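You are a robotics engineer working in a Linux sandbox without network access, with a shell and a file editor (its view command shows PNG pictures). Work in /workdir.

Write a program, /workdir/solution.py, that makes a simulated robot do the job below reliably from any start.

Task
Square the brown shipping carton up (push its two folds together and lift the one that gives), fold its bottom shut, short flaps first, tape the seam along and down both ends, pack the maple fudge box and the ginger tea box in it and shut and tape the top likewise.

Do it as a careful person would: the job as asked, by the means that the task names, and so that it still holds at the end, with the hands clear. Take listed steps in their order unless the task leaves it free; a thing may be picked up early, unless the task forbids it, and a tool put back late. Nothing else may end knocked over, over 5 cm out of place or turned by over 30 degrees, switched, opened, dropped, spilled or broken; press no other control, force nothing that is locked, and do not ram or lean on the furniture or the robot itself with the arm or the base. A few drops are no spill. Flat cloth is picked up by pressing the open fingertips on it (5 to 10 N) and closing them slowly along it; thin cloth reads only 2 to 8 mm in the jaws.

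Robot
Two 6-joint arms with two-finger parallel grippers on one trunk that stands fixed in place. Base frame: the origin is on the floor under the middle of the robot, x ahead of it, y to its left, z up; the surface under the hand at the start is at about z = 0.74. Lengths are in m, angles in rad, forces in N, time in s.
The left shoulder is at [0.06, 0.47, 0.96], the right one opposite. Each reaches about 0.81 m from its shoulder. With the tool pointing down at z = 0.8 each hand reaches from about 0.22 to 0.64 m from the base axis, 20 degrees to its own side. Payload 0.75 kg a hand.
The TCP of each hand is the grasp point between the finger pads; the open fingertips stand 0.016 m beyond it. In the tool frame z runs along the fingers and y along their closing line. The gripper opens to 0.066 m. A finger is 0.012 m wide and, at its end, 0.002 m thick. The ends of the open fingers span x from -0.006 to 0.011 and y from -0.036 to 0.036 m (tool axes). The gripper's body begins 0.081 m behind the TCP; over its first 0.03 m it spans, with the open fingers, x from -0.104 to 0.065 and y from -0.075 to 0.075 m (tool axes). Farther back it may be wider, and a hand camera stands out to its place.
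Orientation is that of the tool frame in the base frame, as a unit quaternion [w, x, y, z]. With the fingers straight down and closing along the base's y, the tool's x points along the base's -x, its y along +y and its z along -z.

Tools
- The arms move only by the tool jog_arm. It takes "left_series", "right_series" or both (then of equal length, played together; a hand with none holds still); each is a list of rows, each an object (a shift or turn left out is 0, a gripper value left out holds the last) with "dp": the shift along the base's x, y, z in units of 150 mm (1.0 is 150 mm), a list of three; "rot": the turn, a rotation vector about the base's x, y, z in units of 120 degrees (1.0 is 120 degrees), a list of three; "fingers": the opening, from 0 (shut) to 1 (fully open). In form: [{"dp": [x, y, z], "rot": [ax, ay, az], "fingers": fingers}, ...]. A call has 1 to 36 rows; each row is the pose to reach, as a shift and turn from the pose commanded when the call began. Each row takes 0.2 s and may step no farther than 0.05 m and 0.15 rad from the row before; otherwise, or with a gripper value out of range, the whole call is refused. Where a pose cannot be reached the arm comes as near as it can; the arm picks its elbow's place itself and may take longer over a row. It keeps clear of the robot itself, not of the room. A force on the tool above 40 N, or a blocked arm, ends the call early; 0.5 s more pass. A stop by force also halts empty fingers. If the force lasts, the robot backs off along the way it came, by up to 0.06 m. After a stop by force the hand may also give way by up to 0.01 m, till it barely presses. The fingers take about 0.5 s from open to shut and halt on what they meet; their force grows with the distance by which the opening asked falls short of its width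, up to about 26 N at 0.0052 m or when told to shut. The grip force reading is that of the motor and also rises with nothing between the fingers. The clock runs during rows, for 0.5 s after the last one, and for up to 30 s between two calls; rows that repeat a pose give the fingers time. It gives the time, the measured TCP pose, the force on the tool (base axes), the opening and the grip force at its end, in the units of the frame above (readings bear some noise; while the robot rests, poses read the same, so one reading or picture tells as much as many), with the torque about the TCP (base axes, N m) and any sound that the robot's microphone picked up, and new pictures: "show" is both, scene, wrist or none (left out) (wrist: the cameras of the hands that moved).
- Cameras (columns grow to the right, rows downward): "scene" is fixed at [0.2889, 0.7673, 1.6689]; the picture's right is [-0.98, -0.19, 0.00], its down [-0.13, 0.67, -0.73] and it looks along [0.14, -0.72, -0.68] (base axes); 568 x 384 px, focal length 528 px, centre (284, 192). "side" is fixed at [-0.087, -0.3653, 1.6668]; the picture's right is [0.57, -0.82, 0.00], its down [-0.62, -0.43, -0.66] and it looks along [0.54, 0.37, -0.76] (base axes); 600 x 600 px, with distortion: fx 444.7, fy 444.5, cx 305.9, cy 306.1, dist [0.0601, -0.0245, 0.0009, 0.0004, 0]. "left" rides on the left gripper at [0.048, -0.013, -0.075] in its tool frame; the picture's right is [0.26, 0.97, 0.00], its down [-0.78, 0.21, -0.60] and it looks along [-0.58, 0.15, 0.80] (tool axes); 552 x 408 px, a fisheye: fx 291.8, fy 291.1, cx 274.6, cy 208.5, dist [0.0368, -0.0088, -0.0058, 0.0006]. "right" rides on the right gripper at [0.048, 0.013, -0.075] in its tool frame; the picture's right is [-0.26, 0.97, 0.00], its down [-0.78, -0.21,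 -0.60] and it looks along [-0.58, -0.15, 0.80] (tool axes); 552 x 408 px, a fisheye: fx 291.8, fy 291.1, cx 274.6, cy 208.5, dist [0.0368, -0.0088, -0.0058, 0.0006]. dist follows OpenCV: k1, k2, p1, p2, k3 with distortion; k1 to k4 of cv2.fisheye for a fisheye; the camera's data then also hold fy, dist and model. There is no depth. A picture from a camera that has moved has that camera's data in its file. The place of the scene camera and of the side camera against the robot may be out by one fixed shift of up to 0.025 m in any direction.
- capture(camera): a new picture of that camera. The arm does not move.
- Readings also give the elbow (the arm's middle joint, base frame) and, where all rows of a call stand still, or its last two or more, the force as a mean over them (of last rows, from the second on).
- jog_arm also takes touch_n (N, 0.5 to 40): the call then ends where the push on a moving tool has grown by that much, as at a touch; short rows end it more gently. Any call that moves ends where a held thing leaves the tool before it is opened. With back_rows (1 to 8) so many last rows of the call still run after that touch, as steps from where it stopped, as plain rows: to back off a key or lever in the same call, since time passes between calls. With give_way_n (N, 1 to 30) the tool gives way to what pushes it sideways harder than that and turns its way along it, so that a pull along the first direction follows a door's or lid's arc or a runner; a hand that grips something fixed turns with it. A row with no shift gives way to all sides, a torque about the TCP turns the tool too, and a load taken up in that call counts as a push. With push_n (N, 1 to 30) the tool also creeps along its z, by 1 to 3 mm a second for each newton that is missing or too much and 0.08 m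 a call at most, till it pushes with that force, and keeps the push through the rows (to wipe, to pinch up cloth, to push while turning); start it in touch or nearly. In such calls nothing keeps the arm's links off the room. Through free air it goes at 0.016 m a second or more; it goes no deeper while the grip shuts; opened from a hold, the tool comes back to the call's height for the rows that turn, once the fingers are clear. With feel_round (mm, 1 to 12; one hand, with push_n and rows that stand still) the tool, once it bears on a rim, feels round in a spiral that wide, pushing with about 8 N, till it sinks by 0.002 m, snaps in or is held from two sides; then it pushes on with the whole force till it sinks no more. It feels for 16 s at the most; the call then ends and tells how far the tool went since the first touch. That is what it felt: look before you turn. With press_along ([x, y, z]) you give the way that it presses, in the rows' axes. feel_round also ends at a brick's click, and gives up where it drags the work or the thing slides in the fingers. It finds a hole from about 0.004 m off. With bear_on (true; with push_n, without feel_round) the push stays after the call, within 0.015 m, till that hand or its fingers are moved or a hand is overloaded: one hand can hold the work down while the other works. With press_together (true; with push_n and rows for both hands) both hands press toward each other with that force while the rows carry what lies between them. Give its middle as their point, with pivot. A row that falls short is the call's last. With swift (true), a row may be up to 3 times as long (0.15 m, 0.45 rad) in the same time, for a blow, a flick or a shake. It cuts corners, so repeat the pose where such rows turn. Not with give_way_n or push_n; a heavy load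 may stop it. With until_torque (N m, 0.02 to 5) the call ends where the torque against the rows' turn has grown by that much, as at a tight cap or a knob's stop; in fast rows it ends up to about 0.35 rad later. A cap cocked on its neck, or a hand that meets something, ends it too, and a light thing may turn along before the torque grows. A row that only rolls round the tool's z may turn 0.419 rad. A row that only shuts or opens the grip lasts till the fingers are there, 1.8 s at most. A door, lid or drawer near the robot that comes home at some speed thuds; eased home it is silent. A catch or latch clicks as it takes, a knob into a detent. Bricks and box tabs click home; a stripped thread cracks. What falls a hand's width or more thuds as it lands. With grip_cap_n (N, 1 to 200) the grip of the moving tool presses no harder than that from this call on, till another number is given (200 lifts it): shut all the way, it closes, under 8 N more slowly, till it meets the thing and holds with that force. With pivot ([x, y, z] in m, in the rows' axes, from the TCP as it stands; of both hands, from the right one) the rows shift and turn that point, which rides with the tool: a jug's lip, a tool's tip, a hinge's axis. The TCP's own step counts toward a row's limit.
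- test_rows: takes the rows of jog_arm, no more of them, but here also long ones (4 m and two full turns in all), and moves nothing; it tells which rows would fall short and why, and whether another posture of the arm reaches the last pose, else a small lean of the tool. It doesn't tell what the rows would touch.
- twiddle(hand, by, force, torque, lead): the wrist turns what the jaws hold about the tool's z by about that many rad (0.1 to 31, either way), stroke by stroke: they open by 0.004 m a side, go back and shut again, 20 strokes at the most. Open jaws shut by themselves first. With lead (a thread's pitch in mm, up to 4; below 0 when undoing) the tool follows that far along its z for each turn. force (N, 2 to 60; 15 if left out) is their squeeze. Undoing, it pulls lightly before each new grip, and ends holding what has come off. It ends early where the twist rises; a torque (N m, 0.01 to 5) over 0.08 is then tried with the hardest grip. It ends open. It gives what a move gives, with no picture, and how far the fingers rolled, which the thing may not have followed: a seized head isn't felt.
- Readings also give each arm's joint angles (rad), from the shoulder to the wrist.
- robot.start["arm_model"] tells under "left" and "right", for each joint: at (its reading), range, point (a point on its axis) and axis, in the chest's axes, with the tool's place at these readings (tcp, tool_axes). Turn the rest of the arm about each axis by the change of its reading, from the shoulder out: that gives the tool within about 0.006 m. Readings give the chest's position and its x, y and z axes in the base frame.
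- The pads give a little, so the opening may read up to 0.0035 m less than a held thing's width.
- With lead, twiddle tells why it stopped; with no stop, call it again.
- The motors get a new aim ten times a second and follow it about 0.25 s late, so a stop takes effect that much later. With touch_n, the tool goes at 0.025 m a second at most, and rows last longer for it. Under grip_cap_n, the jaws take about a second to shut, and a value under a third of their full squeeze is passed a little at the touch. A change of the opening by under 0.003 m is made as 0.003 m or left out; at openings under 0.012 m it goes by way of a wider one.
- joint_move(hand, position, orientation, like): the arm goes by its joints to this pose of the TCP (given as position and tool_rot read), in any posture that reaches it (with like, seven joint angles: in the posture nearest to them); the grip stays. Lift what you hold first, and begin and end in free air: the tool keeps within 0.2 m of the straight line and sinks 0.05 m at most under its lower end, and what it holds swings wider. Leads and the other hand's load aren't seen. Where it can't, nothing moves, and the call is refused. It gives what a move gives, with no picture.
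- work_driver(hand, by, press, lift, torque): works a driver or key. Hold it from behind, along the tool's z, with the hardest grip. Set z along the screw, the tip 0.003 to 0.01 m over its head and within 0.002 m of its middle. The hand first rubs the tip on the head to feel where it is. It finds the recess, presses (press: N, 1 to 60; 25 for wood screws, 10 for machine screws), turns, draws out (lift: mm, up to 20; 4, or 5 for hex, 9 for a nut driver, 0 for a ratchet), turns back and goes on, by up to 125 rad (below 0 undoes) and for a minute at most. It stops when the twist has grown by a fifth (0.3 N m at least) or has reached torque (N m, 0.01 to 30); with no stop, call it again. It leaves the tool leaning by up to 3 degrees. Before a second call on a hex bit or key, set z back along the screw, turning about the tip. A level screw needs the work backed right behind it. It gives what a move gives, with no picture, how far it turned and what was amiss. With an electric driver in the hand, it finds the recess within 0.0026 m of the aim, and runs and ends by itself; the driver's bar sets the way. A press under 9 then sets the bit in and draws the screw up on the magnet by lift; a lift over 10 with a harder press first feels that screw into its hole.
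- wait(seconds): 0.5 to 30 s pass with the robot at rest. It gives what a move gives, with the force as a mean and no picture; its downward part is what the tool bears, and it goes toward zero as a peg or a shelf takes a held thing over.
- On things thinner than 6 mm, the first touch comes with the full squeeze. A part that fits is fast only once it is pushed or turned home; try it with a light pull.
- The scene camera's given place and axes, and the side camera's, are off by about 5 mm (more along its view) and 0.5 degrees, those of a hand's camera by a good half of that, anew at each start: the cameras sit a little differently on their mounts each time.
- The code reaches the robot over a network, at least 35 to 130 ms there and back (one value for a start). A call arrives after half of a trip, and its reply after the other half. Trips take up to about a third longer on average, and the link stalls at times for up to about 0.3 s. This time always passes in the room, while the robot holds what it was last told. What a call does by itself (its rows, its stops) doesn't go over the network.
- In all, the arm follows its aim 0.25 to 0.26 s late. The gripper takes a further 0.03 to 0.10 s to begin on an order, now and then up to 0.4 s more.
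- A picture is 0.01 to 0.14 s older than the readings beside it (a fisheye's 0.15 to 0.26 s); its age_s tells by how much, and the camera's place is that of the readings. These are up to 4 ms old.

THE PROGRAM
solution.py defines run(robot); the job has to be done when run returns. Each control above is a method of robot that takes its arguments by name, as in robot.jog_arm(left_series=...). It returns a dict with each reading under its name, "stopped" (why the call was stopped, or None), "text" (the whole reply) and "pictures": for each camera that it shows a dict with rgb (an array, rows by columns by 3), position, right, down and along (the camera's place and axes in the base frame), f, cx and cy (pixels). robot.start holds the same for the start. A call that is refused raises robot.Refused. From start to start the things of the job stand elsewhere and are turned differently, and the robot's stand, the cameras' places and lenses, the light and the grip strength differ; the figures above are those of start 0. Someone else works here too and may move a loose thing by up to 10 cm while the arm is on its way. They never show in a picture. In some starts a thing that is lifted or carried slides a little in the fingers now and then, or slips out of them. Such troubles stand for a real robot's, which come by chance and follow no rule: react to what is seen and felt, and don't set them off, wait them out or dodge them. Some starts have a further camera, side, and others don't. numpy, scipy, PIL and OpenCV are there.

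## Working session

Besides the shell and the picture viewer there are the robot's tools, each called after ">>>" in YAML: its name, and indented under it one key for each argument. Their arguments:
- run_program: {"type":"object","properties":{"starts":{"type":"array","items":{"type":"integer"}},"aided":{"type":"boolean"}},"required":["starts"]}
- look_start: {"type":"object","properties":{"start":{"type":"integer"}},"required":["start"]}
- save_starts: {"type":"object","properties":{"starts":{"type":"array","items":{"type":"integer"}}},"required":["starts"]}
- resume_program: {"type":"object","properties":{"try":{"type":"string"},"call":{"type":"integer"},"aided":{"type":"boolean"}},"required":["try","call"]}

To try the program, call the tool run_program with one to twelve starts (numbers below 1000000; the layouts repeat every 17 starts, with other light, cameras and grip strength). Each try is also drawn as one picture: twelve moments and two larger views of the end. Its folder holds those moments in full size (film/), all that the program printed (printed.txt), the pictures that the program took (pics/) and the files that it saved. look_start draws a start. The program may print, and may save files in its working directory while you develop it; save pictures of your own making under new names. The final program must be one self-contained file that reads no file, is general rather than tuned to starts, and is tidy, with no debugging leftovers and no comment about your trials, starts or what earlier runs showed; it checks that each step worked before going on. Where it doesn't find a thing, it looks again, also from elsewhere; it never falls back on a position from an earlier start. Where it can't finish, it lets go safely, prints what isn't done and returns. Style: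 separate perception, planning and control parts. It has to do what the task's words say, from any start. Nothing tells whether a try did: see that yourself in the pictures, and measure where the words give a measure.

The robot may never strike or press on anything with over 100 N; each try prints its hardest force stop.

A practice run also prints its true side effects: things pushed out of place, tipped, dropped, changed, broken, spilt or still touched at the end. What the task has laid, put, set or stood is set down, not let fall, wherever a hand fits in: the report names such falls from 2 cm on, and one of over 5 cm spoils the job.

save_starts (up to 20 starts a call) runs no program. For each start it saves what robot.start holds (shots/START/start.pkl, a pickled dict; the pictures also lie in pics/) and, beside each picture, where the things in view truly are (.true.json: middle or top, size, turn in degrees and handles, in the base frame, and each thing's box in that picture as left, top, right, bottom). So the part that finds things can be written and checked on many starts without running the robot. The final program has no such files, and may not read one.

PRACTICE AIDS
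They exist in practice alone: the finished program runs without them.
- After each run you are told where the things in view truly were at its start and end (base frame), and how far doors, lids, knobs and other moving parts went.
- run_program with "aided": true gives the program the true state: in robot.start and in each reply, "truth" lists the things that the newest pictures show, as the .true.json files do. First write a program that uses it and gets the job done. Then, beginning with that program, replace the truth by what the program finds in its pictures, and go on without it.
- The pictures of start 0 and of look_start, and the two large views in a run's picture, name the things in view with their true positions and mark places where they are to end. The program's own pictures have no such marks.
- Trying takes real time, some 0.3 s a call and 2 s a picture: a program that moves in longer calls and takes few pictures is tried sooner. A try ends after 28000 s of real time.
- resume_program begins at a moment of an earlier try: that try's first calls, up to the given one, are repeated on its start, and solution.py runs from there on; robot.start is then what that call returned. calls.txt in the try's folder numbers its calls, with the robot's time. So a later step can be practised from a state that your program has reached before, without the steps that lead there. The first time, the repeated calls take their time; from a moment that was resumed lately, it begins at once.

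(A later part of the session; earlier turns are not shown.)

```bash
cd /workdir; cat src/f_job.py
```

```text
# =====================================================================================
# The job
# =====================================================================================

SEEN = 0.4                                   # least agreement of a picture with a thing found in it
PACKING = WORK.moved(-0.02, 0.09, -90)       # where the carton stands while it is packed
ATTEMPTS = 6

# What the tape may be heard to do while a strip begins, is held, is laid, ends and is torn off.
BEGINS, HOLDS, RUNS, ENDS, TEARS, ANYTHING = '.*rip', '(rip)*', '(rip)+', 'rip.*', '.*snap', '.*'

# A thing in a hand: the opening at which it was taken, and how to set it down.
Hold = namedtuple('Hold', 'thing gap put_down')


class Thing:
    """What is known of a thing: where it was last seen, what it may look like and which hands look at it.

    It is sought within `span` of its place at first, and turned by up to `turn` in the end;
    an agreement of `sure` ends the search."""

    def __init__(self, name, shapes, hands, guess, turn, span=0.03, sure=SEEN):
        self.name, self.hands, self.turn, self.span, self.sure = name, hands, turn, span, sure
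        self.place, self.shape, self.expected, self.home = guess, shapes[0], (), None
        self.sides = shapes if len(shapes) > 1 else ()

    @property
    def middle(self):
        return self.place.world(self.shapes[0].spots.mean(0) * (1, 1, 0.7))

    @property
    def shapes(self):
        return self.sides or (*self.expected, self.shape)

    @property
    def fallen_over(self):
        return self.shape is not self.sides[0]

    @property
    def astray(self):
        return not self.home or self.fallen_over or not self.place.near(self.home, 0.035, 15)

    def expect(self, place, *shapes):
        self.place, self.expected = place, shapes

    def note(self, seen):
        self.place, self.shape, self.expected = seen.place._replace(yaw=wrap(seen.place.yaw)), seen.shape, ()


class Job:
    def __init__(self, robot):
        self.rig = Rig(robot)
        left_side = WORK.moved(0.04, 0.25)
        self.carton = Thing('carton', [FLAT], ('left', 'right'), WORK.moved(0.02, -0.1, -90), 45)
        self.tray = Thing('tray', [TRAY], ('left',), left_side, 90)
        self.fudge = Thing('maple fudge box', [FUDGE, FUDGE_TOPPLED], ('left',), left_side, 90, 0.09, 0.58)
        self.tea = Thing('ginger tea box', [TEA, TEA_TOPPLED], ('left',), left_side, 90, 0.09, 0.5)
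        self.gun = Thing('tape gun', [GUN, GUN_UPTURNED, *GUNS_ON_EDGE], ('right',), WORK.moved(0, -0.45), 180)
        self.leaflet = None
        self.seat, self.felt = GUN_GRASP, ZERO   # how the gun is seen to be held, and the correction felt
        self.strip_laid = False
        self.held = {}

    @property
    def form(self):
        return self.carton.shape.form

    # ---- Looking ----

    def sightings(self, thing):
        """Ever wider searches from more and more viewpoints, each with the agreement that would settle the matter."""
        pose = top_view if len(thing.hands) == 1 else side_view
        for variant, aside in ((0, ZERO), (1, ZERO), (2, ZERO), (2, -0.16 * Y), (1, 0.16 * Y), (0, 0.16 * X)):
            views = self.rig.look_from(**{hand: pose(hand, thing.middle + aside, variant) for hand in thing.hands})
            for span, turn, enough in ((thing.span, 12, SEEN + 0.1), (0.16 + 0.05 * variant, thing.turn, SEEN)):
                seen = best(locate(views, shape, Place(*thing.place + aside), span, turn) for shape in thing.shapes)
                yield seen, views, max(enough, thing.sure)

    def search(self, thing):
        """Update the thing's place; returns the views that show it."""
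        found = []
        for seen, views, enough in self.sightings(thing):
            found.append((seen, views))
            seen, views = max(found, key=lambda each: each[0].score)
            if seen.score > enough:
                break
        require(seen.score > SEEN, f'the {thing.name} is not seen as it should be')
        thing.note(seen)
        return views

    def find(self, thing):
        """Search for a thing until it shows where the look was aimed, so that no finger hides a part of it."""
        for _ in range(4):
            aimed, views = thing.place, self.search(thing)
            if thing.place.near(facing(aimed, thing.place.yaw), 0.04, 12):
                return views
        raise Setback(f'the pictures of the {thing.name} do not agree')

    def see_carton(self):
        """Find the carton, and measure what can still move on it."""
        carton = self.carton
        views = self.find(carton)
        if carton.shape is not FLAT and self.form.height != ON_BOTTOM and self.form.flaps[0] < 80:
            carton.note(measure_walls(views, carton))
        if self.form.height:
            carton.note(measure_flaps(views, carton))
        return views

    def see_box(self, box):
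        """Find a box, and tell its true ends from the lines printed on it."""
        views = self.find(box)
        box.note(best(fit(views, box.shape, box.place.moved(along, 0)) for along in np.linspace(-0.032, 0.032, 9)))

    def see_gun(self, gun):
        """Find the gun; once it is astray, it takes several viewpoints to tell which side is up."""
        self.search(gun)
        if gun.astray:
            views = [self.rig.look_from(right=top_view('right', gun.middle, variant))[0] for variant in (1, 2, 0)]
            seen = best(locate(views, shape, gun.place, 0.1, 180) for shape in gun.sides)
            gun.note(seen)
            require(seen.score > 0.8 * SEEN, 'the pictures of the tape gun do not agree')

    def still_there(self, thing, views):
        place = refine(views, thing.shape, thing.place)
        return place.near(thing.place, 0.008, 4) and max(agreement(view, thing.shape, place) for view in views) > 0.22

    def approach(self, thing, planner, *later):
        """Bring the hands to a plan's start, planning anew if the thing is no longer where it was."""
        for _ in range(3):
            plan, planned = planner(), thing.place
            self.rig.enter(plan, *later)
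            if self.still_there(thing, self.rig.look(*[hand for hand in SHOULDER if getattr(plan['hover'], hand)])):
                return plan
            {self.gun: self.see_gun, self.fudge: self.see_box, self.tea: self.see_box}.get(thing, self.find)(thing)
            if thing.place.near(planned, 0.004, 2):
                self.rig.enter(plan, *later)
                return plan
        raise Setback(f'the {thing.name} does not stay in place')

    def pinch(self, plan, hand):
        self.rig.follow(plan['pinch'], grip_cap_n=FULL_GRIP)
        require(0.001 < self.rig.arms[hand].gap < 0.009, 'the fingers closed beside the edge they were to pinch')

    def calibrate(self):
        """Calibrate both arms on the flat carton and the tray."""
        rig, marks = self.rig, (self.carton, self.tray)
        for thing, hand in zip(marks, ('right', 'left')):
            rig.arms[hand].calibration = Calibration(hand)
            for _ in range(2):
                views = rig.look_from(**{hand: top_view(hand, thing.middle)})
                thing.note(locate(views, thing.shape, thing.place, 0.22, thing.turn))
            rig.swing_to(hand, [side_view(hand, WORK.p)])
        views = []
        for hand, target in (('right', self.carton.middle), ('left', (self.carton.middle + self.tray.middle) / 2)):
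            for pose in calibration_views(hand, target) + [side_view(hand, self.carton.middle)]:
                views += rig.look_from(**{hand: pose})
        sightings = {}
        for thing in marks:
            found = [(view, locate([view], thing.shape, thing.place, 0.06, 10)) for view in views]
            sightings[thing.shape] = [(view, seen.place) for view, seen in found if seen.score > 0.3]
            require(len(sightings[thing.shape]) >= 3, f'the {thing.name} is not seen')
        places = calibrate(list(rig.arms.values()), views, sightings)
        for thing in marks:
            thing.place = places[thing.shape]
        require(sum(agreement(view, FLAT, self.carton.place) > SEEN for view in views) >= len(views) - 2,
                'the pictures of the carton do not agree')

    def survey(self):
        self.see_gun(self.gun)
        self.gun.home = self.gun.place
        behind = WORK.moved(0.24, -0.12, -90)
        views = self.rig.look_from(right=viewpoint('right', behind.at(0, 0, 0.08), 40, 0.3, 1.3),
                                   left=viewpoint('left', behind.at(0, 0, 0.08), -50, 0.4, 1.3))
        self.leaflet = locate(views, LEAFLET, behind, 0.22, 20)

    # ---- Making room ----

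    def room_ahead(self):
        """The x up to which the table is free in front of the leaflet."""
        score, place, _ = self.leaflet
        if score < SEEN:
            return WORK.x + 0.14
        along = np.clip((WORK.y - place.y) / place.u[1] + vec(-0.2, 0.2), -0.21, 0.21)
        return (place.x + along * place.u[0]).min()

    def squaring_place(self):
        return Place(min(WORK.x + 0.01, self.room_ahead() - 0.16), max(self.gun.place.y + 0.405, WORK.y - 0.105), -90)

    def taping_place(self):
        return Place(np.clip(self.room_ahead() - 0.15, WORK.x - 0.02, WORK.x + 0.015), WORK.y - 0.005, -4)

    def slide_tray(self, goal, tolerance):
        tray = self.tray
        for _ in range(3):
            if tray.place.near(facing(goal, tray.place.yaw), tolerance, 15):
                return
            plan = self.approach(tray, lambda: plan_tray_slide(tray.place, facing(goal, tray.place.yaw)))
            tray.home = tray.home or tray.place
            self.rig.follow(plan['touch'])
            self.rig.unload('left')
            self.pinch(plan, 'left')
            self.rig.follow(plan['slide'], plan['leave'])
            tray.expect(goal)
            self.find(tray)
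        raise Setback('the tray does not slide to its place')

    def clear_tray(self):
        self.find(self.tray)
        y = max(self.squaring_place().y + 0.345, WORK.y + 0.3) + tray_half_width(self.tray.place)
        if self.tray.place.y < y:
            self.slide_tray(Place(WORK.x + 0.04, y, self.tray.place.yaw), 0.035)

    def restore_tray(self):
        carton, home = self.carton, self.tray.home
        if not home:
            return
        limit = home.y - tray_half_width(home) - SIDE - 0.02
        if carton.place.y > limit:
            plan = self.approach(carton, lambda: plan_push_aside(carton.place, carton.place.y - limit + 0.02))
            self.rig.follow(plan['push'], plan['leave'])
            carton.expect(carton.place._replace(y=limit - 0.02))
            self.find(carton)
            require(carton.place.y < limit, "the carton is still in the tray's place")
        self.find(self.tray)
        self.slide_tray(home, 0.025)

    # ---- Erecting and folding ----

    def align_carton(self):
        carton, goal = self.carton, self.squaring_place()
        for _ in range(5):
            self.find(carton)
            if carton.place.near(goal.moved(-0.01, 0), 0.025, 4):
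                return
            beyond = goal.moved(0, 0, np.clip(goal.yaw - carton.place.yaw, -3, 3))
            plan = self.approach(carton, lambda: plan_drag(carton.place, beyond))
            self.rig.follow(plan['press'], plan['slide'], plan['leave'])
            carton.expect(goal)
        raise Setback('the flat carton does not slide into reach')

    def square(self):
        rig, carton = self.rig, self.carton
        if carton.shape is FLAT:
            self.align_carton()
        if self.form.wall < 85:
            plan = self.approach(carton, lambda: plan_square(carton.place))
            carton.expect(carton.place, *map(lying_tube, range(10, 80, 7)))
            rig.follow(plan['lower'], plan['touch'])
            rig.skim('right')
            rig.follow(plan['push'])
            require(carton.shape is not FLAT or norm(rig.left.pose.p - rig.right.pose.p) > 0.36,
                    'the fold did not give')
            rig.follow(*[plan[leg] for leg in ('lift', 'ease', 'clear', 'bend', 'leave')])
            carton.expect(carton.place, *map(lying_tube, (92, 85, 78, 99)))
            self.see_carton()
        require(self.form.wall >= 85, 'the carton springs back out of square')

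    def stand(self):
        rig, carton = self.rig, self.carton
        if not self.form.height:
            goal = Place(min(self.squaring_place().x, WORK.x - 0.01), WORK.y + 0.01, -90)
            plan = self.approach(carton, lambda: plan_stand(carton.place, self.form.wall, goal))
            self.pinch(plan, 'right')
            carton.expect(goal, *[standing_carton(ON_FLAPS, OPEN, wall) for wall in (91, 84, 98)])
            rig.follow(plan['tip'], plan['land'], plan['leave'])
            self.see_carton()
        require(self.form.height, 'the carton does not stand')

    def swing(self, goal, tolerance):
        """Have the open carton at this place."""
        carton = self.carton
        if not carton.place.near(goal, tolerance, 8):
            plan = self.approach(carton, lambda: plan_swing(carton.place, self.form.height, goal))
            self.pinch(plan, 'right')
            self.rig.follow(plan['move'], plan['leave'])
            carton.expect(goal)
            self.find(carton)
        require(carton.place.near(goal, tolerance, 8), 'the open carton does not slide into reach')

    def fold_short_flaps(self):
        """Returns the leg by which the right hand, which holds them down, lets them go."""
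        carton, height = self.carton, self.form.height
        self.swing(WORK.moved(-0.01, 0.05, -90), 0.07)
        plan = self.approach(carton, lambda: plan_short_flaps(carton.place, height))
        carton.expect(carton.place, *[standing_carton(height, (55, 55, 0, 0), wall) for wall in (90, 82, 98)])
        self.rig.follow(plan['lower'], plan['fold'], plan['hold'], plan['clear'])
        return plan['leave']

    def fold(self):
        rig, carton, goal = self.rig, self.carton, self.taping_place()
        height, (*_, first, second) = self.form.height, self.form.flaps
        if second < 20:
            release = [self.fold_short_flaps()] if first < 20 else []
            pinched = plan_first_long_flap(carton.place, height, first, goal)
            pushed = plan_second_long_flap(carton.place, height)
            rig.enter(pinched)
            require(not release or short_flap_down(*rig.look('left'), carton.place, height),
                    'a short flap has sprung up')
            self.pinch(pinched, 'left')
            carton.expect(carton.place, *[standing_carton(height, (*CREASED[:3], angle)) for angle in (40, 0)])
            rig.follow(pinched['fold'], *release)
            rig.enter(pushed)
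            rig.follow(pushed['lower'], pushed['fold'], pinched['ease'], pushed['leave'])
            rig.swing_to('right', [side_view('right', carton.middle)])
            rig.follow(pinched['slide'], pinched['leave'])
            carton.expect(goal, standing_carton(height, CREASED))
            self.see_carton()
        require(min(self.form.flaps[2:]) >= 20, 'the long flaps are not folded in')

    def crease(self):
        """Have the carton at the taping place, with its long flaps low enough for one hand to shut both."""
        rig, carton, height, goal = self.rig, self.carton, self.form.height, self.taping_place()
        if not carton.place.near(goal, 0.025, 6) and self.form.flaps[2] < 70:
            plan = self.approach(carton, lambda: plan_first_long_flap(carton.place, height, self.form.flaps[2], goal))
            self.pinch(plan, 'left')
            rig.follow(plan['slide'], plan['leave'])
            carton.expect(goal)
            self.see_carton()
            require(carton.place.near(goal, 0.025, 6), 'the carton does not slide to where it can be taped')
        if min(self.form.flaps[2:]) < 48:
            plan = self.approach(carton, lambda: plan_crease(carton.place, height, min(self.form.flaps[2:])))
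            rig.follow(plan['lower'], plan['fold'], plan['leave'])
            carton.expect(carton.place, standing_carton(height, (88, 88, 54, 54)))
            self.see_carton()
        require(min(self.form.flaps[2:]) > 40, 'the long flaps spring back too far')

    def close_seam(self):
        rig, carton, height = self.rig, self.carton, self.form.height
        plan = self.approach(carton, lambda: plan_close_seam(carton.place, height))
        rig.follow(plan['press'])
        views = rig.look_from(right=lid_view(carton.place, height))
        shut = measure_flaps(views, locate(views, standing_carton(height, SHUT), carton.place, 0.015, 4), least=40)
        carton.expect(carton.place.toward(shut.place, 0.5), standing_carton(height, SHUT))
        require(min(shut.shape.form.flaps) > 80 and shut.place.near(carton.place, 0.007, 2.5),
                'the flaps are not shut under the hand')

    # ---- Taping ----

    def fetch_gun(self):
        """Have the gun lying at its own place, on its plate."""
        rig, gun = self.rig, self.gun
        for _ in range(7):
            self.see_gun(gun)
            if not gun.astray:
                return
            plan = self.approach(gun, lambda: plan_fetch_gun(gun.place, gun.shape, gun.home))
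            for name in list(plan)[1:]:
                gun.expect(Place(*rig.right.pose.p[:2], gun.place.yaw))
                rig.follow(plan[name])
                require(name != 'grasp' or 0.0195 < rig.right.gap < 0.045, 'the tape gun is not in the fingers')
        raise Setback('the tape gun does not come back to its place')

    def take_gun(self):
        plan = self.approach(self.gun, lambda: plan_take_gun(self.gun.place),
                             plan_tape(self.carton.place, self.form.height, GUN_GRASP))
        self.rig.follow(plan['grasp'])
        require(0.0195 < self.rig.right.gap < 0.0235, "the tape gun's handle is not square in the fingers")
        self.rig.follow(plan['slide'])
        self.seat, self.felt = GUN_GRASP, ZERO
        self.held['right'] = Hold(self.gun, self.rig.right.gap, self.abandon_strip)
        self.rig.follow(plan['lift'], plan['hang'])

    def return_gun(self):
        self.see_grasp()
        plan = plan_return_gun(self.gun.home, self.seat)
        self.rig.follow(plan['bring'], plan['lay'])
        del self.held['right']
        self.gun.expect(self.gun.home)
        self.rig.follow(plan['slide'], plan['leave'])

    def abandon_strip(self):
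        pose = self.rig.right.pose
        if self.carton.place.local(pose.p)[1] > -0.125:
            self.rig.follow(plan_abandon_strip(pose, self.carton.place, self.form.height, self.grasp))
        self.return_gun()

    @property
    def grasp(self):
        return self.seat.shifted(self.felt)

    def see_grasp(self):
        self.seat = gun_seat(*self.rig.look('right'), GUN_GRASP)
        require(self.rig.right.gap > 0.018, 'the tape gun has left the fingers')

    def feel_grasp(self):
        """Correct the gun's seat in the fingers from the hand's height while the roller bears on the lid."""
        arm = self.rig.right
        up = self.seat.R @ arm.pose.R[2]
        above = arm.pose.p[2] + up @ (ROLLER - self.grasp.p) - (TABLE + self.form.height + LID + 0.012)
        require(abs(above) < 0.014 and norm(arm.error[:2]) < 0.011 and arm.gap < 0.0235,
                'the roller does not run on the lid')
        self.felt = np.clip(self.felt + up * above, -0.012, 0.012)

    def roll(self, sounds, *legs):
        """Follow legs of the taping plan, listening for the tape coming off the roll and for its tearing."""
        plan = plan_tape(self.carton.place, self.form.height, self.grasp)
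        heard = re.findall(r'\b(rip|snap)\b', self.rig.follow(*[plan[leg] for leg in legs]))
        require(re.fullmatch(sounds, ''.join(heard)), f'the tape does not sound right ({legs[-1]}: {heard})')
        return heard

    def lay_strip(self):
        rig, place, height = self.rig, self.carton.place, self.form.height
        wedge, steady = plan_close_seam(place, height), plan_steady(place, height)
        for leg in ('bring', 'behind'):
            self.see_grasp()
            require(self.seat.distance(GUN_GRASP, 0.02, 0.14) < 1, 'the tape gun has slid in the fingers')
            self.roll(ANYTHING, leg)
        self.roll(BEGINS, 'far_press', 'far_wall', 'far_ease')
        self.felt = X * (gun_seat(*rig.look('right'), GUN_GRASP).p - self.seat.p)
        self.roll(HOLDS, 'far_edge')
        self.feel_grasp()
        self.roll(RUNS, 'first_half')
        self.feel_grasp()
        rig.follow(wedge['leave'])
        self.roll(RUNS, 'second_half')
        self.feel_grasp()
        rig.enter(steady)
        rig.follow(steady['press'])
        self.roll(HOLDS, 'near_edge')
        rig.sink('right')
        torn = self.roll(ENDS, 'near_press', 'near_wall')[-1] == 'snap'
        self.strip_laid = True
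        self.carton.expect(place, taped_carton(height))
        self.roll(ANYTHING if torn else TEARS, 'near_ease', 'tear')
        self.roll(ANYTHING, 'leave')
        self.return_gun()
        rig.follow(steady['leave'])

    def tape(self):
        if not self.strip_laid:
            self.fetch_gun()
            self.crease()
            self.close_seam()
            self.take_gun()
            self.lay_strip()
        views, place, height = self.see_carton(), self.carton.place, self.form.height
        self.strip_laid = False
        require(tape_cover(views, place, height) > 0.85, 'the tape does not hold the whole seam')
        for view, end in zip(self.rig.look_from(**end_views(place, height)), (-1, 1)):
            require(tail_cover(view, place, height, end) > 0.7, 'the tape does not run down both ends')

    # ---- Turning and packing ----

    def turn_over(self):
        carton = self.carton
        if self.form.height == ON_FLAPS:
            self.fetch_gun()
            plan = self.approach(carton, lambda: plan_turn_over(carton.place, self.taping_place()))
            self.rig.follow(*[plan[leg] for leg in ('squeeze', 'lift', 'roll', 'lower', 'land', 'leave')])
            carton.note(Sighting(1, self.taping_place(), standing_carton(ON_BOTTOM, OPEN)))
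        if tape_cover(self.find(carton), carton.place, ON_FLAPS) > 0.7:
            carton.shape = taped_carton(ON_FLAPS)
            raise Setback('the carton is still upside down')

    def packed(self, box):
        along, across, _ = abs(self.carton.place.local(box.place.p))
        return along < END - 0.03 and across < SIDE

    def right_box(self, box, other):
        plan = self.approach(box, lambda: plan_right_box(righting_place(box.place, self.tray.place, other.place),
                                                         box.sides[1]))
        self.rig.follow(plan['press'], plan['tip'], plan['leave'])
        self.see_box(box)
        require(not box.fallen_over, f'the {box.name} lies on its side')

    def room_beside(self, box):
        """The side of the carton that is free for a second box."""
        carton = self.carton
        self.see_box(box)
        if not free_side(box.place, box.shape, carton.place):
            plan = self.approach(carton, lambda: plan_tilt(carton.place))
            self.pinch(plan, 'left')
            self.rig.follow(plan['move'], plan['leave'])
            self.find(carton)
            self.see_box(box)
        side = free_side(box.place, box.shape, carton.place)
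        require(side, f'the {box.name} leaves no room beside it')
        return side

    def carry_box(self, box, plan):
        rig = self.rig
        rig.follow(plan['lower'])
        rig.follow(plan['grasp'], grip_cap_n=GENTLE_GRIP)
        require(-0.007 < rig.left.gap - 2 * box.shape.blocks[0].half[1] < 0.004,
                f'the {box.name} is not in the fingers')
        self.held['left'] = Hold(box, rig.left.gap, lambda: rig.follow(plan_put_back(plan, rig.left.pose)))
        rig.follow(plan['lift'], plan['carry'], plan['enter'], plan['stand'])
        del self.held['left']
        rig.follow(plan['leave'])

    def fetch_box(self, box, other):
        """Have the box standing where the hand can take it without touching the carton."""
        crowded = box.place.y < PACKING.y + END + 0.11
        if crowded:
            self.swing(PACKING._replace(y=max(box.place.y - END - 0.18, WORK.y - 0.14)), 0.02)
        if box.fallen_over:
            self.right_box(box, other)
        if crowded:
            self.carry_box(box, self.approach(box, lambda: plan_return_box(box.place, box.shape, box.home)))
            box.expect(box.home)
            self.see_box(box)

    def pack(self, box, other):
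        carton = self.carton
        for each in (other, box):
            if not each.home:
                each.expect(self.tray.place)
                self.see_box(each)
                each.home = each.place
            elif each is box:
                self.see_box(box)
        if not self.packed(box):
            self.fetch_box(box, other)
            self.swing(PACKING, 0.02)
            side = 1 if box is self.fudge else self.room_beside(other)
            plan = self.approach(box, lambda: plan_pack(box.place, box.shape, carton.place, side))
            require(self.still_there(carton, self.rig.look_from(right=side_view('right', carton.middle))),
                    'the carton has moved')
            self.carry_box(box, plan)
            box.expect(carton.place.moved(0, side * 0.032))
            self.find(box)
            self.find(carton)
        require(self.packed(box), f'the {box.name} is not in the carton')

    # ---- The whole ----

    def steps(self):
        return [('find the carton and the tray', self.calibrate), ('find the tape gun', self.survey),
                ('make room', self.clear_tray), ('square the carton up', self.square),
                ('stand it bottom up', self.stand), ('fold the bottom shut', self.fold),
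                ('tape the bottom', self.tape), ('turn the carton over', self.turn_over),
                ('pack the maple fudge box', lambda: self.pack(self.fudge, self.tea)),
                ('pack the ginger tea box', lambda: self.pack(self.tea, self.fudge)),
                ('fold the top shut', self.fold), ('tape the top', self.tape),
                ('put the tray back', self.restore_tray), ('put the tape gun back', self.fetch_gun)]

    def let_go(self):
        """Set down what is still held and bring both hands clear."""
        for hand in ('right', 'left'):
            arm, hold = self.rig.arms[hand], self.held.get(hand)
            for _ in range(2):
                if hand in self.held and arm.gap > hold.gap - 0.004:
                    with suppress(Setback):
                        hold.put_down()
                        break
            if self.held.pop(hand, None):
                hold.thing.expect(Place(*arm.pose.backed(-0.05).p[:2], hold.thing.place.yaw))
            with suppress(Setback):
                self.rig.withdraw(hand)

    def attempt(self, name, step):
        for attempt in range(ATTEMPTS):
            try:
                if attempt and self.leaflet:
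                    self.see_carton()
                step()
                return True
            except (Setback, ValueError, IndexError, cv2.error) as setback:
                print(f'Setback while trying to {name}: {setback}')
                self.let_go()
        return False


def run(robot):
    job = Job(robot)
    steps = job.steps()
    while steps and job.attempt(*steps[0]):
        del steps[0]
    print('Not done: ' + ', '.join(name for name, _ in steps) if steps else 'The carton is packed and taped.')
```

```bash
cd /workdir; python3 -c "
import cv2,numpy as np
ns=[289,316,330,334,345,352,356,367,375,378,384,390,400,404,414,423]
ims=[]
for n in ns:
    im=cv2.imread(f'runs/076_start44/pics/{n:03d}_right.png'); im=cv2.resize(im,(414,306)); cv2.putText(im,str(n),(10,30),0,1,(0,255,255),2); ims.append(im)
cv2.imwrite('v/a.png',np.vstack([np.hstack(ims[i:i+4]) for i in range(0,16,4)]))
"
```

```text
(no output)
```

View /workdir/v/a.png

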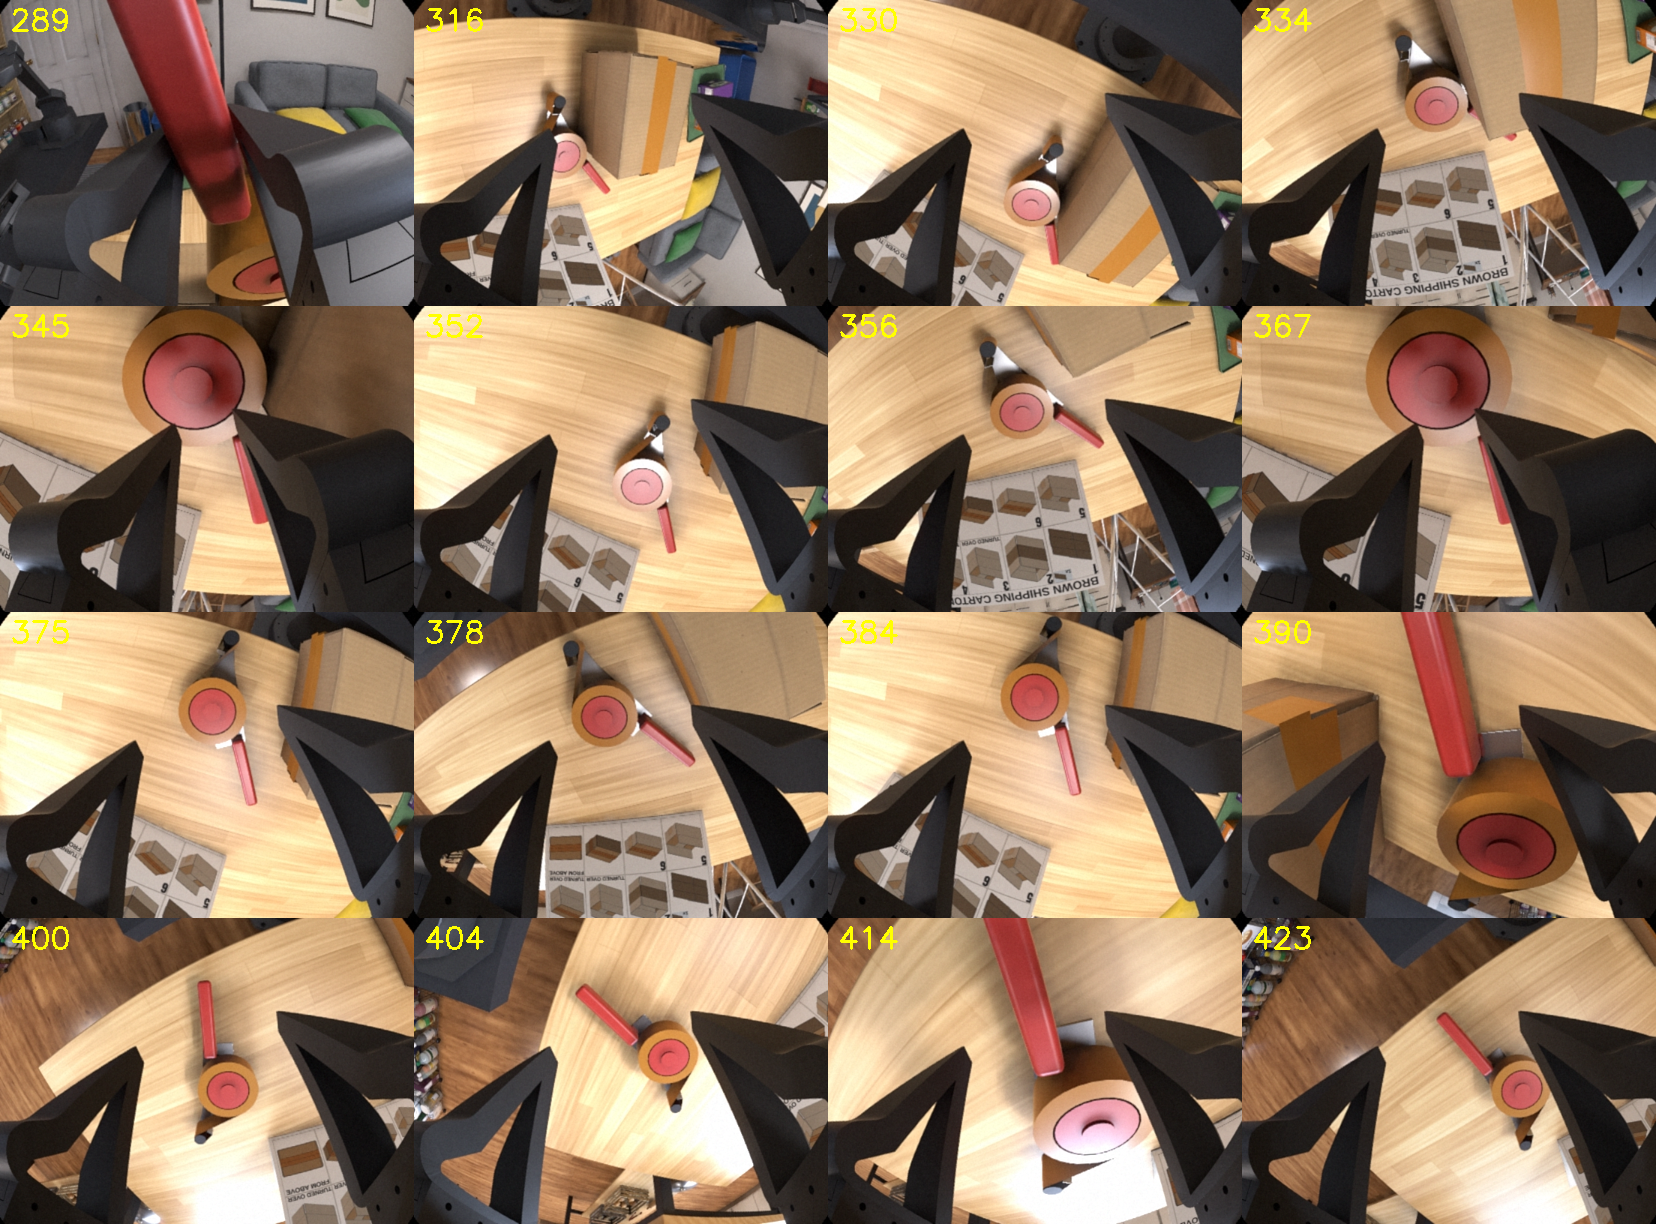

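```bash
cd /workdir; sed -n 1,330p src/d_plan.py
```

```text
# =====================================================================================
# Planning: each plan is a dict of legs, in the order in which they are followed
# =====================================================================================

Leg = namedtuple('Leg', 'left right step turn settle', defaults=((), (), 0.026, 0.1, 0))

WORK = Place(0.42, -0.07, 0)                 # the middle of the space that both hands reach well


def tip_at(point, R, grip=None, load=None, x=TIP[0], y=0.0):
    """The pose that puts a point of the fingers' ends on `point`."""
    return Way(point - R @ vec(x, y, TIP[2]), R, grip, load)


def carried(way, start, goal, t=1.0):
    """The pose of a hand that has gone along with a thing a share t of the way between two places."""
    place = start.toward(goal, t)
    return way._replace(p=place.world(start.local(way.p)), R=place.R @ start.R.T @ way.R)


def carrying(way, start, goal):
    return [carried(way, start, goal, t) for t in np.linspace(0, 1, 7)]


def facing(place, yaw):
    """The same place of a thing that looks alike after half a turn, with its yaw nearest to this one."""
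    return place._replace(yaw=yaw + wrap(place.yaw - yaw, 180))


def raised(hand, way):
    """The pose lifted above everything on the table."""
    wrist = way.backed(HAND).p - SHOULDER[hand]
    lifted = np.r_[wrist[:2] * min(1, 0.51 / norm(wrist[:2])), max(wrist[2], 0.27)]
    return way.shifted(lifted - wrist).loaded()


def within_reach(hand, way):
    """The pose with the wrist leant toward the shoulder as far as it takes to reach it."""
    axis = unit(np.cross(way.p - SHOULDER[hand], Z))
    leant = [way.turned(way.p, axis, lean) for lean in range(0, 46, 3)]
    return next((way for way in leant if reach(hand, way) < 0.58), leant[-1])


def viewpoint(hand, target, swing, radius, height, roll=0):
    """A pose that shows the target between the open fingers; the wrist is placed about the shoulder."""
    wrist = np.r_[(SHOULDER[hand] + radius * heading(swing))[:2], height]
    sight = unit(target - wrist)
    R = frame(sight, np.cross(heading(swing + 90), sight)) @ rot_z(rad(roll)) @ rot_y(rad(15))
    way = Way(wrist + HAND * R[:, 2], R, 1, ZERO)
    if inverse(hand, way)[4] > Q_MAX[4] - 0.15 and radius > 0.25:
        return viewpoint(hand, target, swing, radius - 0.02, height, roll)
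    return way


def side_view(hand, target, variant=0):
    swing, radius, height = ((12, 0.33, 1.29), (20, 0.45, 1.25), (35, 0.28, 1.33))[variant]
    return viewpoint(hand, target, swing if hand == 'right' else -swing - 18, radius + 0.04 * (hand == 'left'), height)


def top_view(hand, target, variant=0):
    to_target = (target - SHOULDER[hand])[:2]
    swing, back, roll = ((0, 0, 0), (10, 0.08, 45), (-10, 0.08, -45))[variant]
    return viewpoint(hand, target, azimuth(to_target) + swing, np.clip(norm(to_target), 0.33, 0.5) - back, 1.25, roll)


def lid_view(carton, height):
    return viewpoint('right', carton.at(0.02, 0, height + LID), 33, 0.42, height + 1.16)


def end_views(carton, height):
    """Poses from which the left hand sees the near end wall and the right hand the far one."""
    return dict(left=viewpoint('left', carton.at(-END, 0, height), -76, 0.4, height + 1.1),
                right=viewpoint('right', carton.at(END, 0, height), 18, 0.55, 1.15, 170))


def calibration_views(hand, target):
    swing = azimuth(target - SHOULDER[hand])
    wrists = (0, 0.5, 1.23, 0), (-20, 0.42, 1.22, 80), (0, 0.33, 1.33, 150), (0, 0.25, 1.18, 0), (20, 0.42, 1.22, -80)
    return [viewpoint(hand, target, swing + aside, *rest) for aside, *rest in wrists]


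def plan_stroke(hand, touch, load, shift):
    """Bring the fingertips against a thing, which bears on them with the load, and move on with it."""
    def leg(*ways, **pace):
        return Leg(**{hand: [within_reach(hand, way) for way in ways]}, **pace)

    end = touch.shifted(shift)
    return dict(hover=leg(touch.shifted(0.04 * unit(load) + 0.03 * Z), settle=1),
                push=leg(touch.shifted(0.015 * unit(load)), touch, touch.loaded(load), end.loaded(load), step=0.008),
                leave=leg(end, end.backed(0.06), step=0.015))


def tray_half_width(tray):
    """How far the tray extends from its middle along the base's y."""
    return abs(tray.R[1]) @ TRAY.blocks[0].half


def plan_tray_slide(tray, goal):
    """Pinch the rim where the line of travel leaves the tray on its left, and slide it over the table."""
    line = unit((goal.p - tray.p) * np.sign(goal.y - tray.y) + 0.05 * Y)

    def on_rim(out, distance):
        along = np.cross(Z, out)
        aside = np.clip(distance * (line @ along) / max(line @ out, 0.1), -0.06, 0.06)
        point = tray.p + distance * out + aside * along + 0.004 * Z
        way = tip_at(point, frame(between(80, -out, -Z), along), 0.4, ZERO)
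        return line @ out - 40 * max(0, reach('left', way) - 0.57), way

    sides = (tray.u, 0.103), (-tray.u, 0.103), (tray.v, 0.133), (-tray.v, 0.133)
    pinch = max((on_rim(*side) for side in sides), key=lambda option: option[0])[1]
    slide = carrying(pinch.opened(0).shifted(0.003 * Z), tray, goal)
    return dict(hover=Leg([pinch.shifted(0.07 * Z).opened(1)], settle=1),
                touch=Leg([pinch, pinch.loaded(2.5 * Z)], step=0.012),
                pinch=Leg([pinch] * 2 + [pinch.opened(0)] * 4),
                slide=Leg(slide, step=0.01),
                leave=Leg([slide[-1].opened(0.4)] * 3 + [slide[-1].opened(0.4).shifted(0.1 * Z)], step=0.015))


def plan_drag(flat, goal):
    """Press on the flat carton and slide it; it takes both hands to turn it."""
    def press(hand, x, y, pitch):
        inward = heading(-100 if hand == 'left' else 90)
        R = frame(between(pitch, inward, -Z), inward)
        return [tip_at(flat.toward(goal, t).at(x, y, 0.011), R, 0.3, ZERO, x=0) for t in np.linspace(0, 1, 7)]

    paths = dict(left=press('left', -0.15, np.clip(0.4 - flat.at(-0.15, 0)[0], -0.04, 0.04), 68),
                 right=press('right', 0.06, 0.02, 75))
    if max(reach('left', way) for way in paths['left']) > 0.59:
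        goal = goal._replace(yaw=flat.yaw, y=goal.y + 0.02)
        paths = dict(right=press('right', *0.08 * unit(flat.local(goal.p))[:2], 70))

    def leg(stage, **pace):
        return Leg(**{hand: stage(path) for hand, path in paths.items()}, **pace)

    return dict(hover=leg(lambda path: [path[0].shifted(0.06 * Z).opened(1)], settle=1),
                press=leg(lambda path: [path[0], path[0].loaded(4 * Z)], step=0.008),
                slide=leg(lambda path: [way.loaded(4 * Z + 2.5 * unit(path[0].p - path[-1].p)) for way in path],
                          step=0.008, turn=0.04),
                leave=leg(lambda path: [path[-1], path[-1].shifted(0.06 * Z)], step=0.015))


def plan_square(flat):
    """The left hand backs one fold while the right pushes the other, lifts it and bends it past square."""
    u = flat.u
    left_fold, hinge = flat.at(-0.185, 0), flat.at(0.035, 0, BOARD)

    def left(push, z, bearing=0):
        R = frame(between(44, u, -Z), -flat.v)
        return tip_at(left_fold + push * u + z * Z, R, 0, bearing * Z, y=0.0025 * np.sign(R[2, 1]))

    def right(angle, radius, push=0.0, bearing=0):
        R = frame(between(50, -u, -Z), -flat.v)
        point = hinge + radius * between(angle, u, Z) - push * u
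        return tip_at(point, R, 0.15, bearing * Z, y=0.0075 * np.sign(R[2, 1]))

    def lift(*stages):
        return Leg([left(push / 5, 0.001, 1) for _, push in stages],
                   [right(angle, 0.15 - angle * 7e-5, push) for angle, push in stages], step=0.005)

    return dict(hover=Leg([left(-0.015, 0.05)], [right(18, 0.173)]),
                lower=Leg([left(-0.012, 0.012)], [right(6, 0.163)], step=0.012, settle=2),
                touch=Leg([left(-0.012, 0.001, 1.5), left(0, 0.001, 1.5)],
                          [right(1.6, 0.162, 0, 1.5), right(1.9, 0.15, 0.004, 1.5)], step=0.003),
                push=lift((3, 0.03), (5, 0.045), (10, 0.045), (20, 0.036)),
                lift=lift((33, 0.02), (45, 0.02), (58, 0.012), (70, 0.012), (86, 0.01), (98, 0.01)),
                ease=Leg([left(-0.015, 0.004)], [right(108, 0.141, 0.006)], step=0.004),
                clear=Leg([left(-0.05, 0.02), left(-0.16, 0.15)], step=0.015),
                bend=Leg(right=[right(angle, 0.146, 0.003) for angle in (118, 128) + (136,) * 40], step=0.006),
                leave=Leg(right=[right(*stage) for stage in ((125, 0.149), (110, 0.15), (95, 0.152), (80, 0.158),
                                                             (70, 0.2))], step=0.008))


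def plan_stand(flat, angle, goal):
    """Pinch the upper bottom flap, tip the tube up clear of the table and stand it on its top flaps."""
    tube, shear = flat.moved(END - 0.185, 0), 2 * SIDE * np.cos(rad(angle))
    middle = tube.at(shear / 2, 0, SIDE + BOARD / 2)
    grasp = Way(tube.at(shear + 0.05, -SIDE_RIM - 0.06, 2 * SIDE * np.sin(rad(angle)) + BOARD / 2),
                frame(between(20, tube.v, -tube.u), tube.u), 0)
    slanted = grasp.turned(grasp.p, -tube.u, 15).opened(0.7)

    def tipped(t, clearance):
        rise = (SIDE + BOARD / 2) * (np.cos(rad(90 * t)) - 1) + ON_FLAPS * np.sin(rad(90 * t)) + clearance
        return carried(grasp.turned(middle, -tube.u, 90 * t).shifted(rise * Z), tube, goal, t)

    return dict(hover=Leg(right=[slanted.backed(0.06)], settle=2),
                pinch=Leg(right=[slanted] + [slanted.opened(0)] * 4, step=0.01),
                tip=Leg(right=[tipped(t, min(0.02, 0.04 * t)) for t in np.linspace(1 / 6, 1, 9)], step=0.01),
                land=Leg(right=[tipped(1, 0.02)] * 2 + [tipped(1, -0.002)], step=0.006),
                leave=Leg(right=[tipped(1, z).opened(0.5) for z in (0, 0, 0, 0.055)], step=0.015))


def flap_push(carton, height, wall, angle, radius, aside, torque, R, grip=0, finger=0.0):
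    """A fingertip on the outer face of a flap at that angle, bearing the crease's torque."""
    out, distance, rim, _ = WALLS[wall]
    out = carton.R @ out
    normal = between(angle - 90, Z, -out)
    point = carton.at(0, 0, height + rim) + distance * out + radius * between(angle, Z, -out) + 0.002 * normal
    corner = np.tanh(5 * normal @ R)
    return tip_at(point + aside, R, grip, normal * torque / radius,
                  x=TIP[0] - 0.005 * corner[0], y=finger - 0.002 * corner[1])


def plan_short_flaps(carton, height):
    """Fold both short flaps at once and in one line, as an open tube shears easily.

    Each hand straddles its flap and pushes with a pad; the open right hand then holds both down."""
    u, v = carton.u, carton.v
    holding = frame(between(75, -u, -Z), -v)
    outer = 0.034 * np.sign(holding[:, 1] @ u)

    def push(wall, angle, creep, *hand):
        torque = np.interp(angle, (0, 15, 90), (0, 0.18, 0.18))
        return flap_push(carton, height, wall, angle, 0.058 + creep * max(angle, 0) / 90, 0.012 * v, torque, *hand)

    def left(angle):
        R = frame(between(45, between(25, u, v), -Z), -between(115, u, v))
        grip = np.interp(angle, (60, 88), (0.7, 0))
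        return push(0, angle, -0.017, R, grip, -0.035 * grip * np.sign(R[2, 1]))

    def right(angle):
        return push(1, angle, 0.008, holding, 1, outer)

    hold = tip_at(carton.at(0.0156, 0.018, height + 0.0288), holding, 1, 3.5 * Z - u, y=outer)
    sweep = (-20, 0, 15, 30, 45, 60, 69, 78, 88)
    return dict(hover=Leg([left(-28).shifted(0.05 * Z)], [right(-28).shifted(0.05 * Z)], settle=1),
                lower=Leg([left(-22)], [right(-22)], step=0.015, settle=1),
                fold=Leg([left(a) for a in sweep], [right(a) for a in sweep], step=0.007),
                hold=Leg([left(93)], [hold], step=0.004, settle=1),
                clear=Leg([left(93).shifted(d).loaded() for d in (0.02 * Z - 0.01 * u, 0.11 * Z - 0.03 * u)],
                          step=0.015),
                leave=Leg(right=[hold.shifted(d).loaded() for d in (0.03 * Z, 0.13 * Z + 0.035 * u)], step=0.015))


def plan_first_long_flap(carton, height, rest, goal):
    """Pinch the end of the long flap that rests at the given angle, fold it, and slide the carton by it."""
    hinge = carton.at(-0.094, -SIDE, height + SIDE_RIM)

    def at(angle, grip=0):
        return Way(hinge + 0.058 * Z, frame(between(25, carton.u, -Z), -Z), grip, ZERO).turned(hinge, -carton.u, angle)

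    released = carried(at(45, 0.3), carton, goal)
    return dict(hover=Leg([at(rest, 0.7).backed(0.06)], settle=1),
                pinch=Leg([at(rest, 0.7)] + [at(rest)] * 4, step=0.012),
                fold=Leg([at(angle) for angle in np.linspace(rest, 80, 7)], step=0.007),
                ease=Leg([at(65), at(55)]),
                slide=Leg(carrying(at(55), carton, goal), step=0.01),
                leave=Leg([released.opened(0)] + [released] * 3 + [released.backed(0.06)], step=0.01))


def long_flap_sweep(carton, height, wall, rest, aside, R):
    """The stages of a fingertip that folds a long flap flat and holds it so, to set its crease."""
    def at(angle):
        return flap_push(carton, height, wall, angle, 0.058, aside, np.interp(angle - rest, (0, 50), (0, 0.5)), R)

    start, back = at(rest - 20), at(35).loaded()
    return dict(hover=[start.shifted(0.05 * Z)], lower=[start],
                fold=[at(angle) for angle in np.linspace(rest, 90, 7)] + [at(90)] * 25,
                leave=[at(65).loaded(), back, back.shifted(0.06 * Z)])


SWEEP_PACE = dict(hover={}, lower=dict(step=0.015, settle=1), fold=dict(step=0.007), leave=dict(step=0.015))


def plan_second_long_flap(carton, height):
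    right = long_flap_sweep(carton, height, 3, 0, -0.01 * carton.u, frame(between(50, -carton.u, -Z), -carton.v))
    return {stage: Leg(right=right[stage], **pace) for stage, pace in SWEEP_PACE.items()}


def plan_crease(carton, height, rest):
    """Press both long flaps flat at once, each hand from its own side."""
    left, right = (long_flap_sweep(carton, height, wall, rest, ZERO, frame(between(42, inward, -Z), -carton.u))
                   for wall, inward in ((3, -carton.v), (2, carton.v)))
    return {stage: Leg(left[stage], right[stage], **pace) for stage, pace in SWEEP_PACE.items()}


# The tape gun and the tool that holds it, in the gun's own axes about its middle.
GUN_WEIGHT, GUN_HALF_WIDTH = 4.5, 0.029
GUN_MASS_CENTRE, ROLLER = vec(0.02, -0.005, 0), vec(0.137, -0.051, 0)
GUN_GRASP = Way(vec(-0.055, -0.017, 0.004), frame(-Z, -X))
CARRIED = 0.06                               # the roller's height over the table on the way to and from the carton


def gun_pose(grasp, roller, travel, lean, force=ZERO, pry=0):
    """The hand's pose for a place of the roller, the handle leaning along the travel.

    The jaws alone cannot press the roller sideways; twisted by `pry` they act as a spring that does."""
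    x, y = -between(lean, Z, travel), -between(lean, travel, -Z)
    G = np.c_[x, y, np.cross(x, y)]
    weight = -GUN_WEIGHT * Z
    torque = np.cross(G @ (ROLLER - grasp.p), force) + np.cross(G @ (GUN_MASS_CENTRE - grasp.p), weight)
    return Way(roller + G @ (grasp.p - ROLLER), G @ grasp.R @ rot_z(rad(pry)), 0, np.r_[force + weight, torque])


def gun_grip(gun, grasp=GUN_GRASP):
    """The hand on the handle of the gun that lies on its side."""
    return Way(gun.world(grasp.p + GUN_HALF_WIDTH * Z), gun.R @ grasp.R, 0, ZERO)


def gun_lift(gun, grasp):
    """The slide to where the wrist has room, then the roll over the gun's lower edge until it hangs."""
    free = Place(np.clip(gun.x, 0.39, 0.46), np.clip(gun.y, -0.53, -0.42), np.clip(gun.yaw, -25, -3))
    stages = (0, 0, 0), (20, 0, 2), (40, 0, 2), (62, 0.002, 2.5), (70, 0.03, 4), (85, 0.08, 5)
    rolled = [gun_grip(free, grasp).turned(free.at(0, -0.05), free.u, angle).shifted(z * Z).loaded(-weight * Z)
              for angle, z, weight in stages]
    hanging = gun_pose(grasp, free.at(0.08, 0, CARRIED), -free.u, 45)
    return carrying(gun_grip(gun, grasp), gun, free), rolled + [hanging]


def plan_take_gun(gun):
    slide, lift = gun_lift(gun, GUN_GRASP)
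    return dict(hover=Leg(right=[slide[0].opened(0.8).shifted(0.06 * Z)], settle=2),
                grasp=Leg(right=[slide[0].opened(0.8)] + slide[:1] * 5, step=0.012),
                slide=Leg(right=slide, step=0.012),
                lift=Leg(right=lift[:-1], step=0.012, turn=0.07),
                hang=Leg(right=lift[-1:]))


def plan_return_gun(gun, grasp):
    slide, lift = gun_lift(gun, grasp)
    return dict(bring=Leg(right=lift[:-3:-1]),
                lay=Leg(right=lift[-3::-1], step=0.01, turn=0.07),
                slide=Leg(right=slide[::-1], step=0.012),
                leave=Leg(right=[slide[0].opened(0.8).shifted(z * Z) for z in (0, 0, 0, 0, 0.12)], step=0.02))


def handle_grips(gun, shape):
    """The two ways to take the handle from above, however the gun lies or stands."""
    centre, _, R = shape.blocks[0]
```

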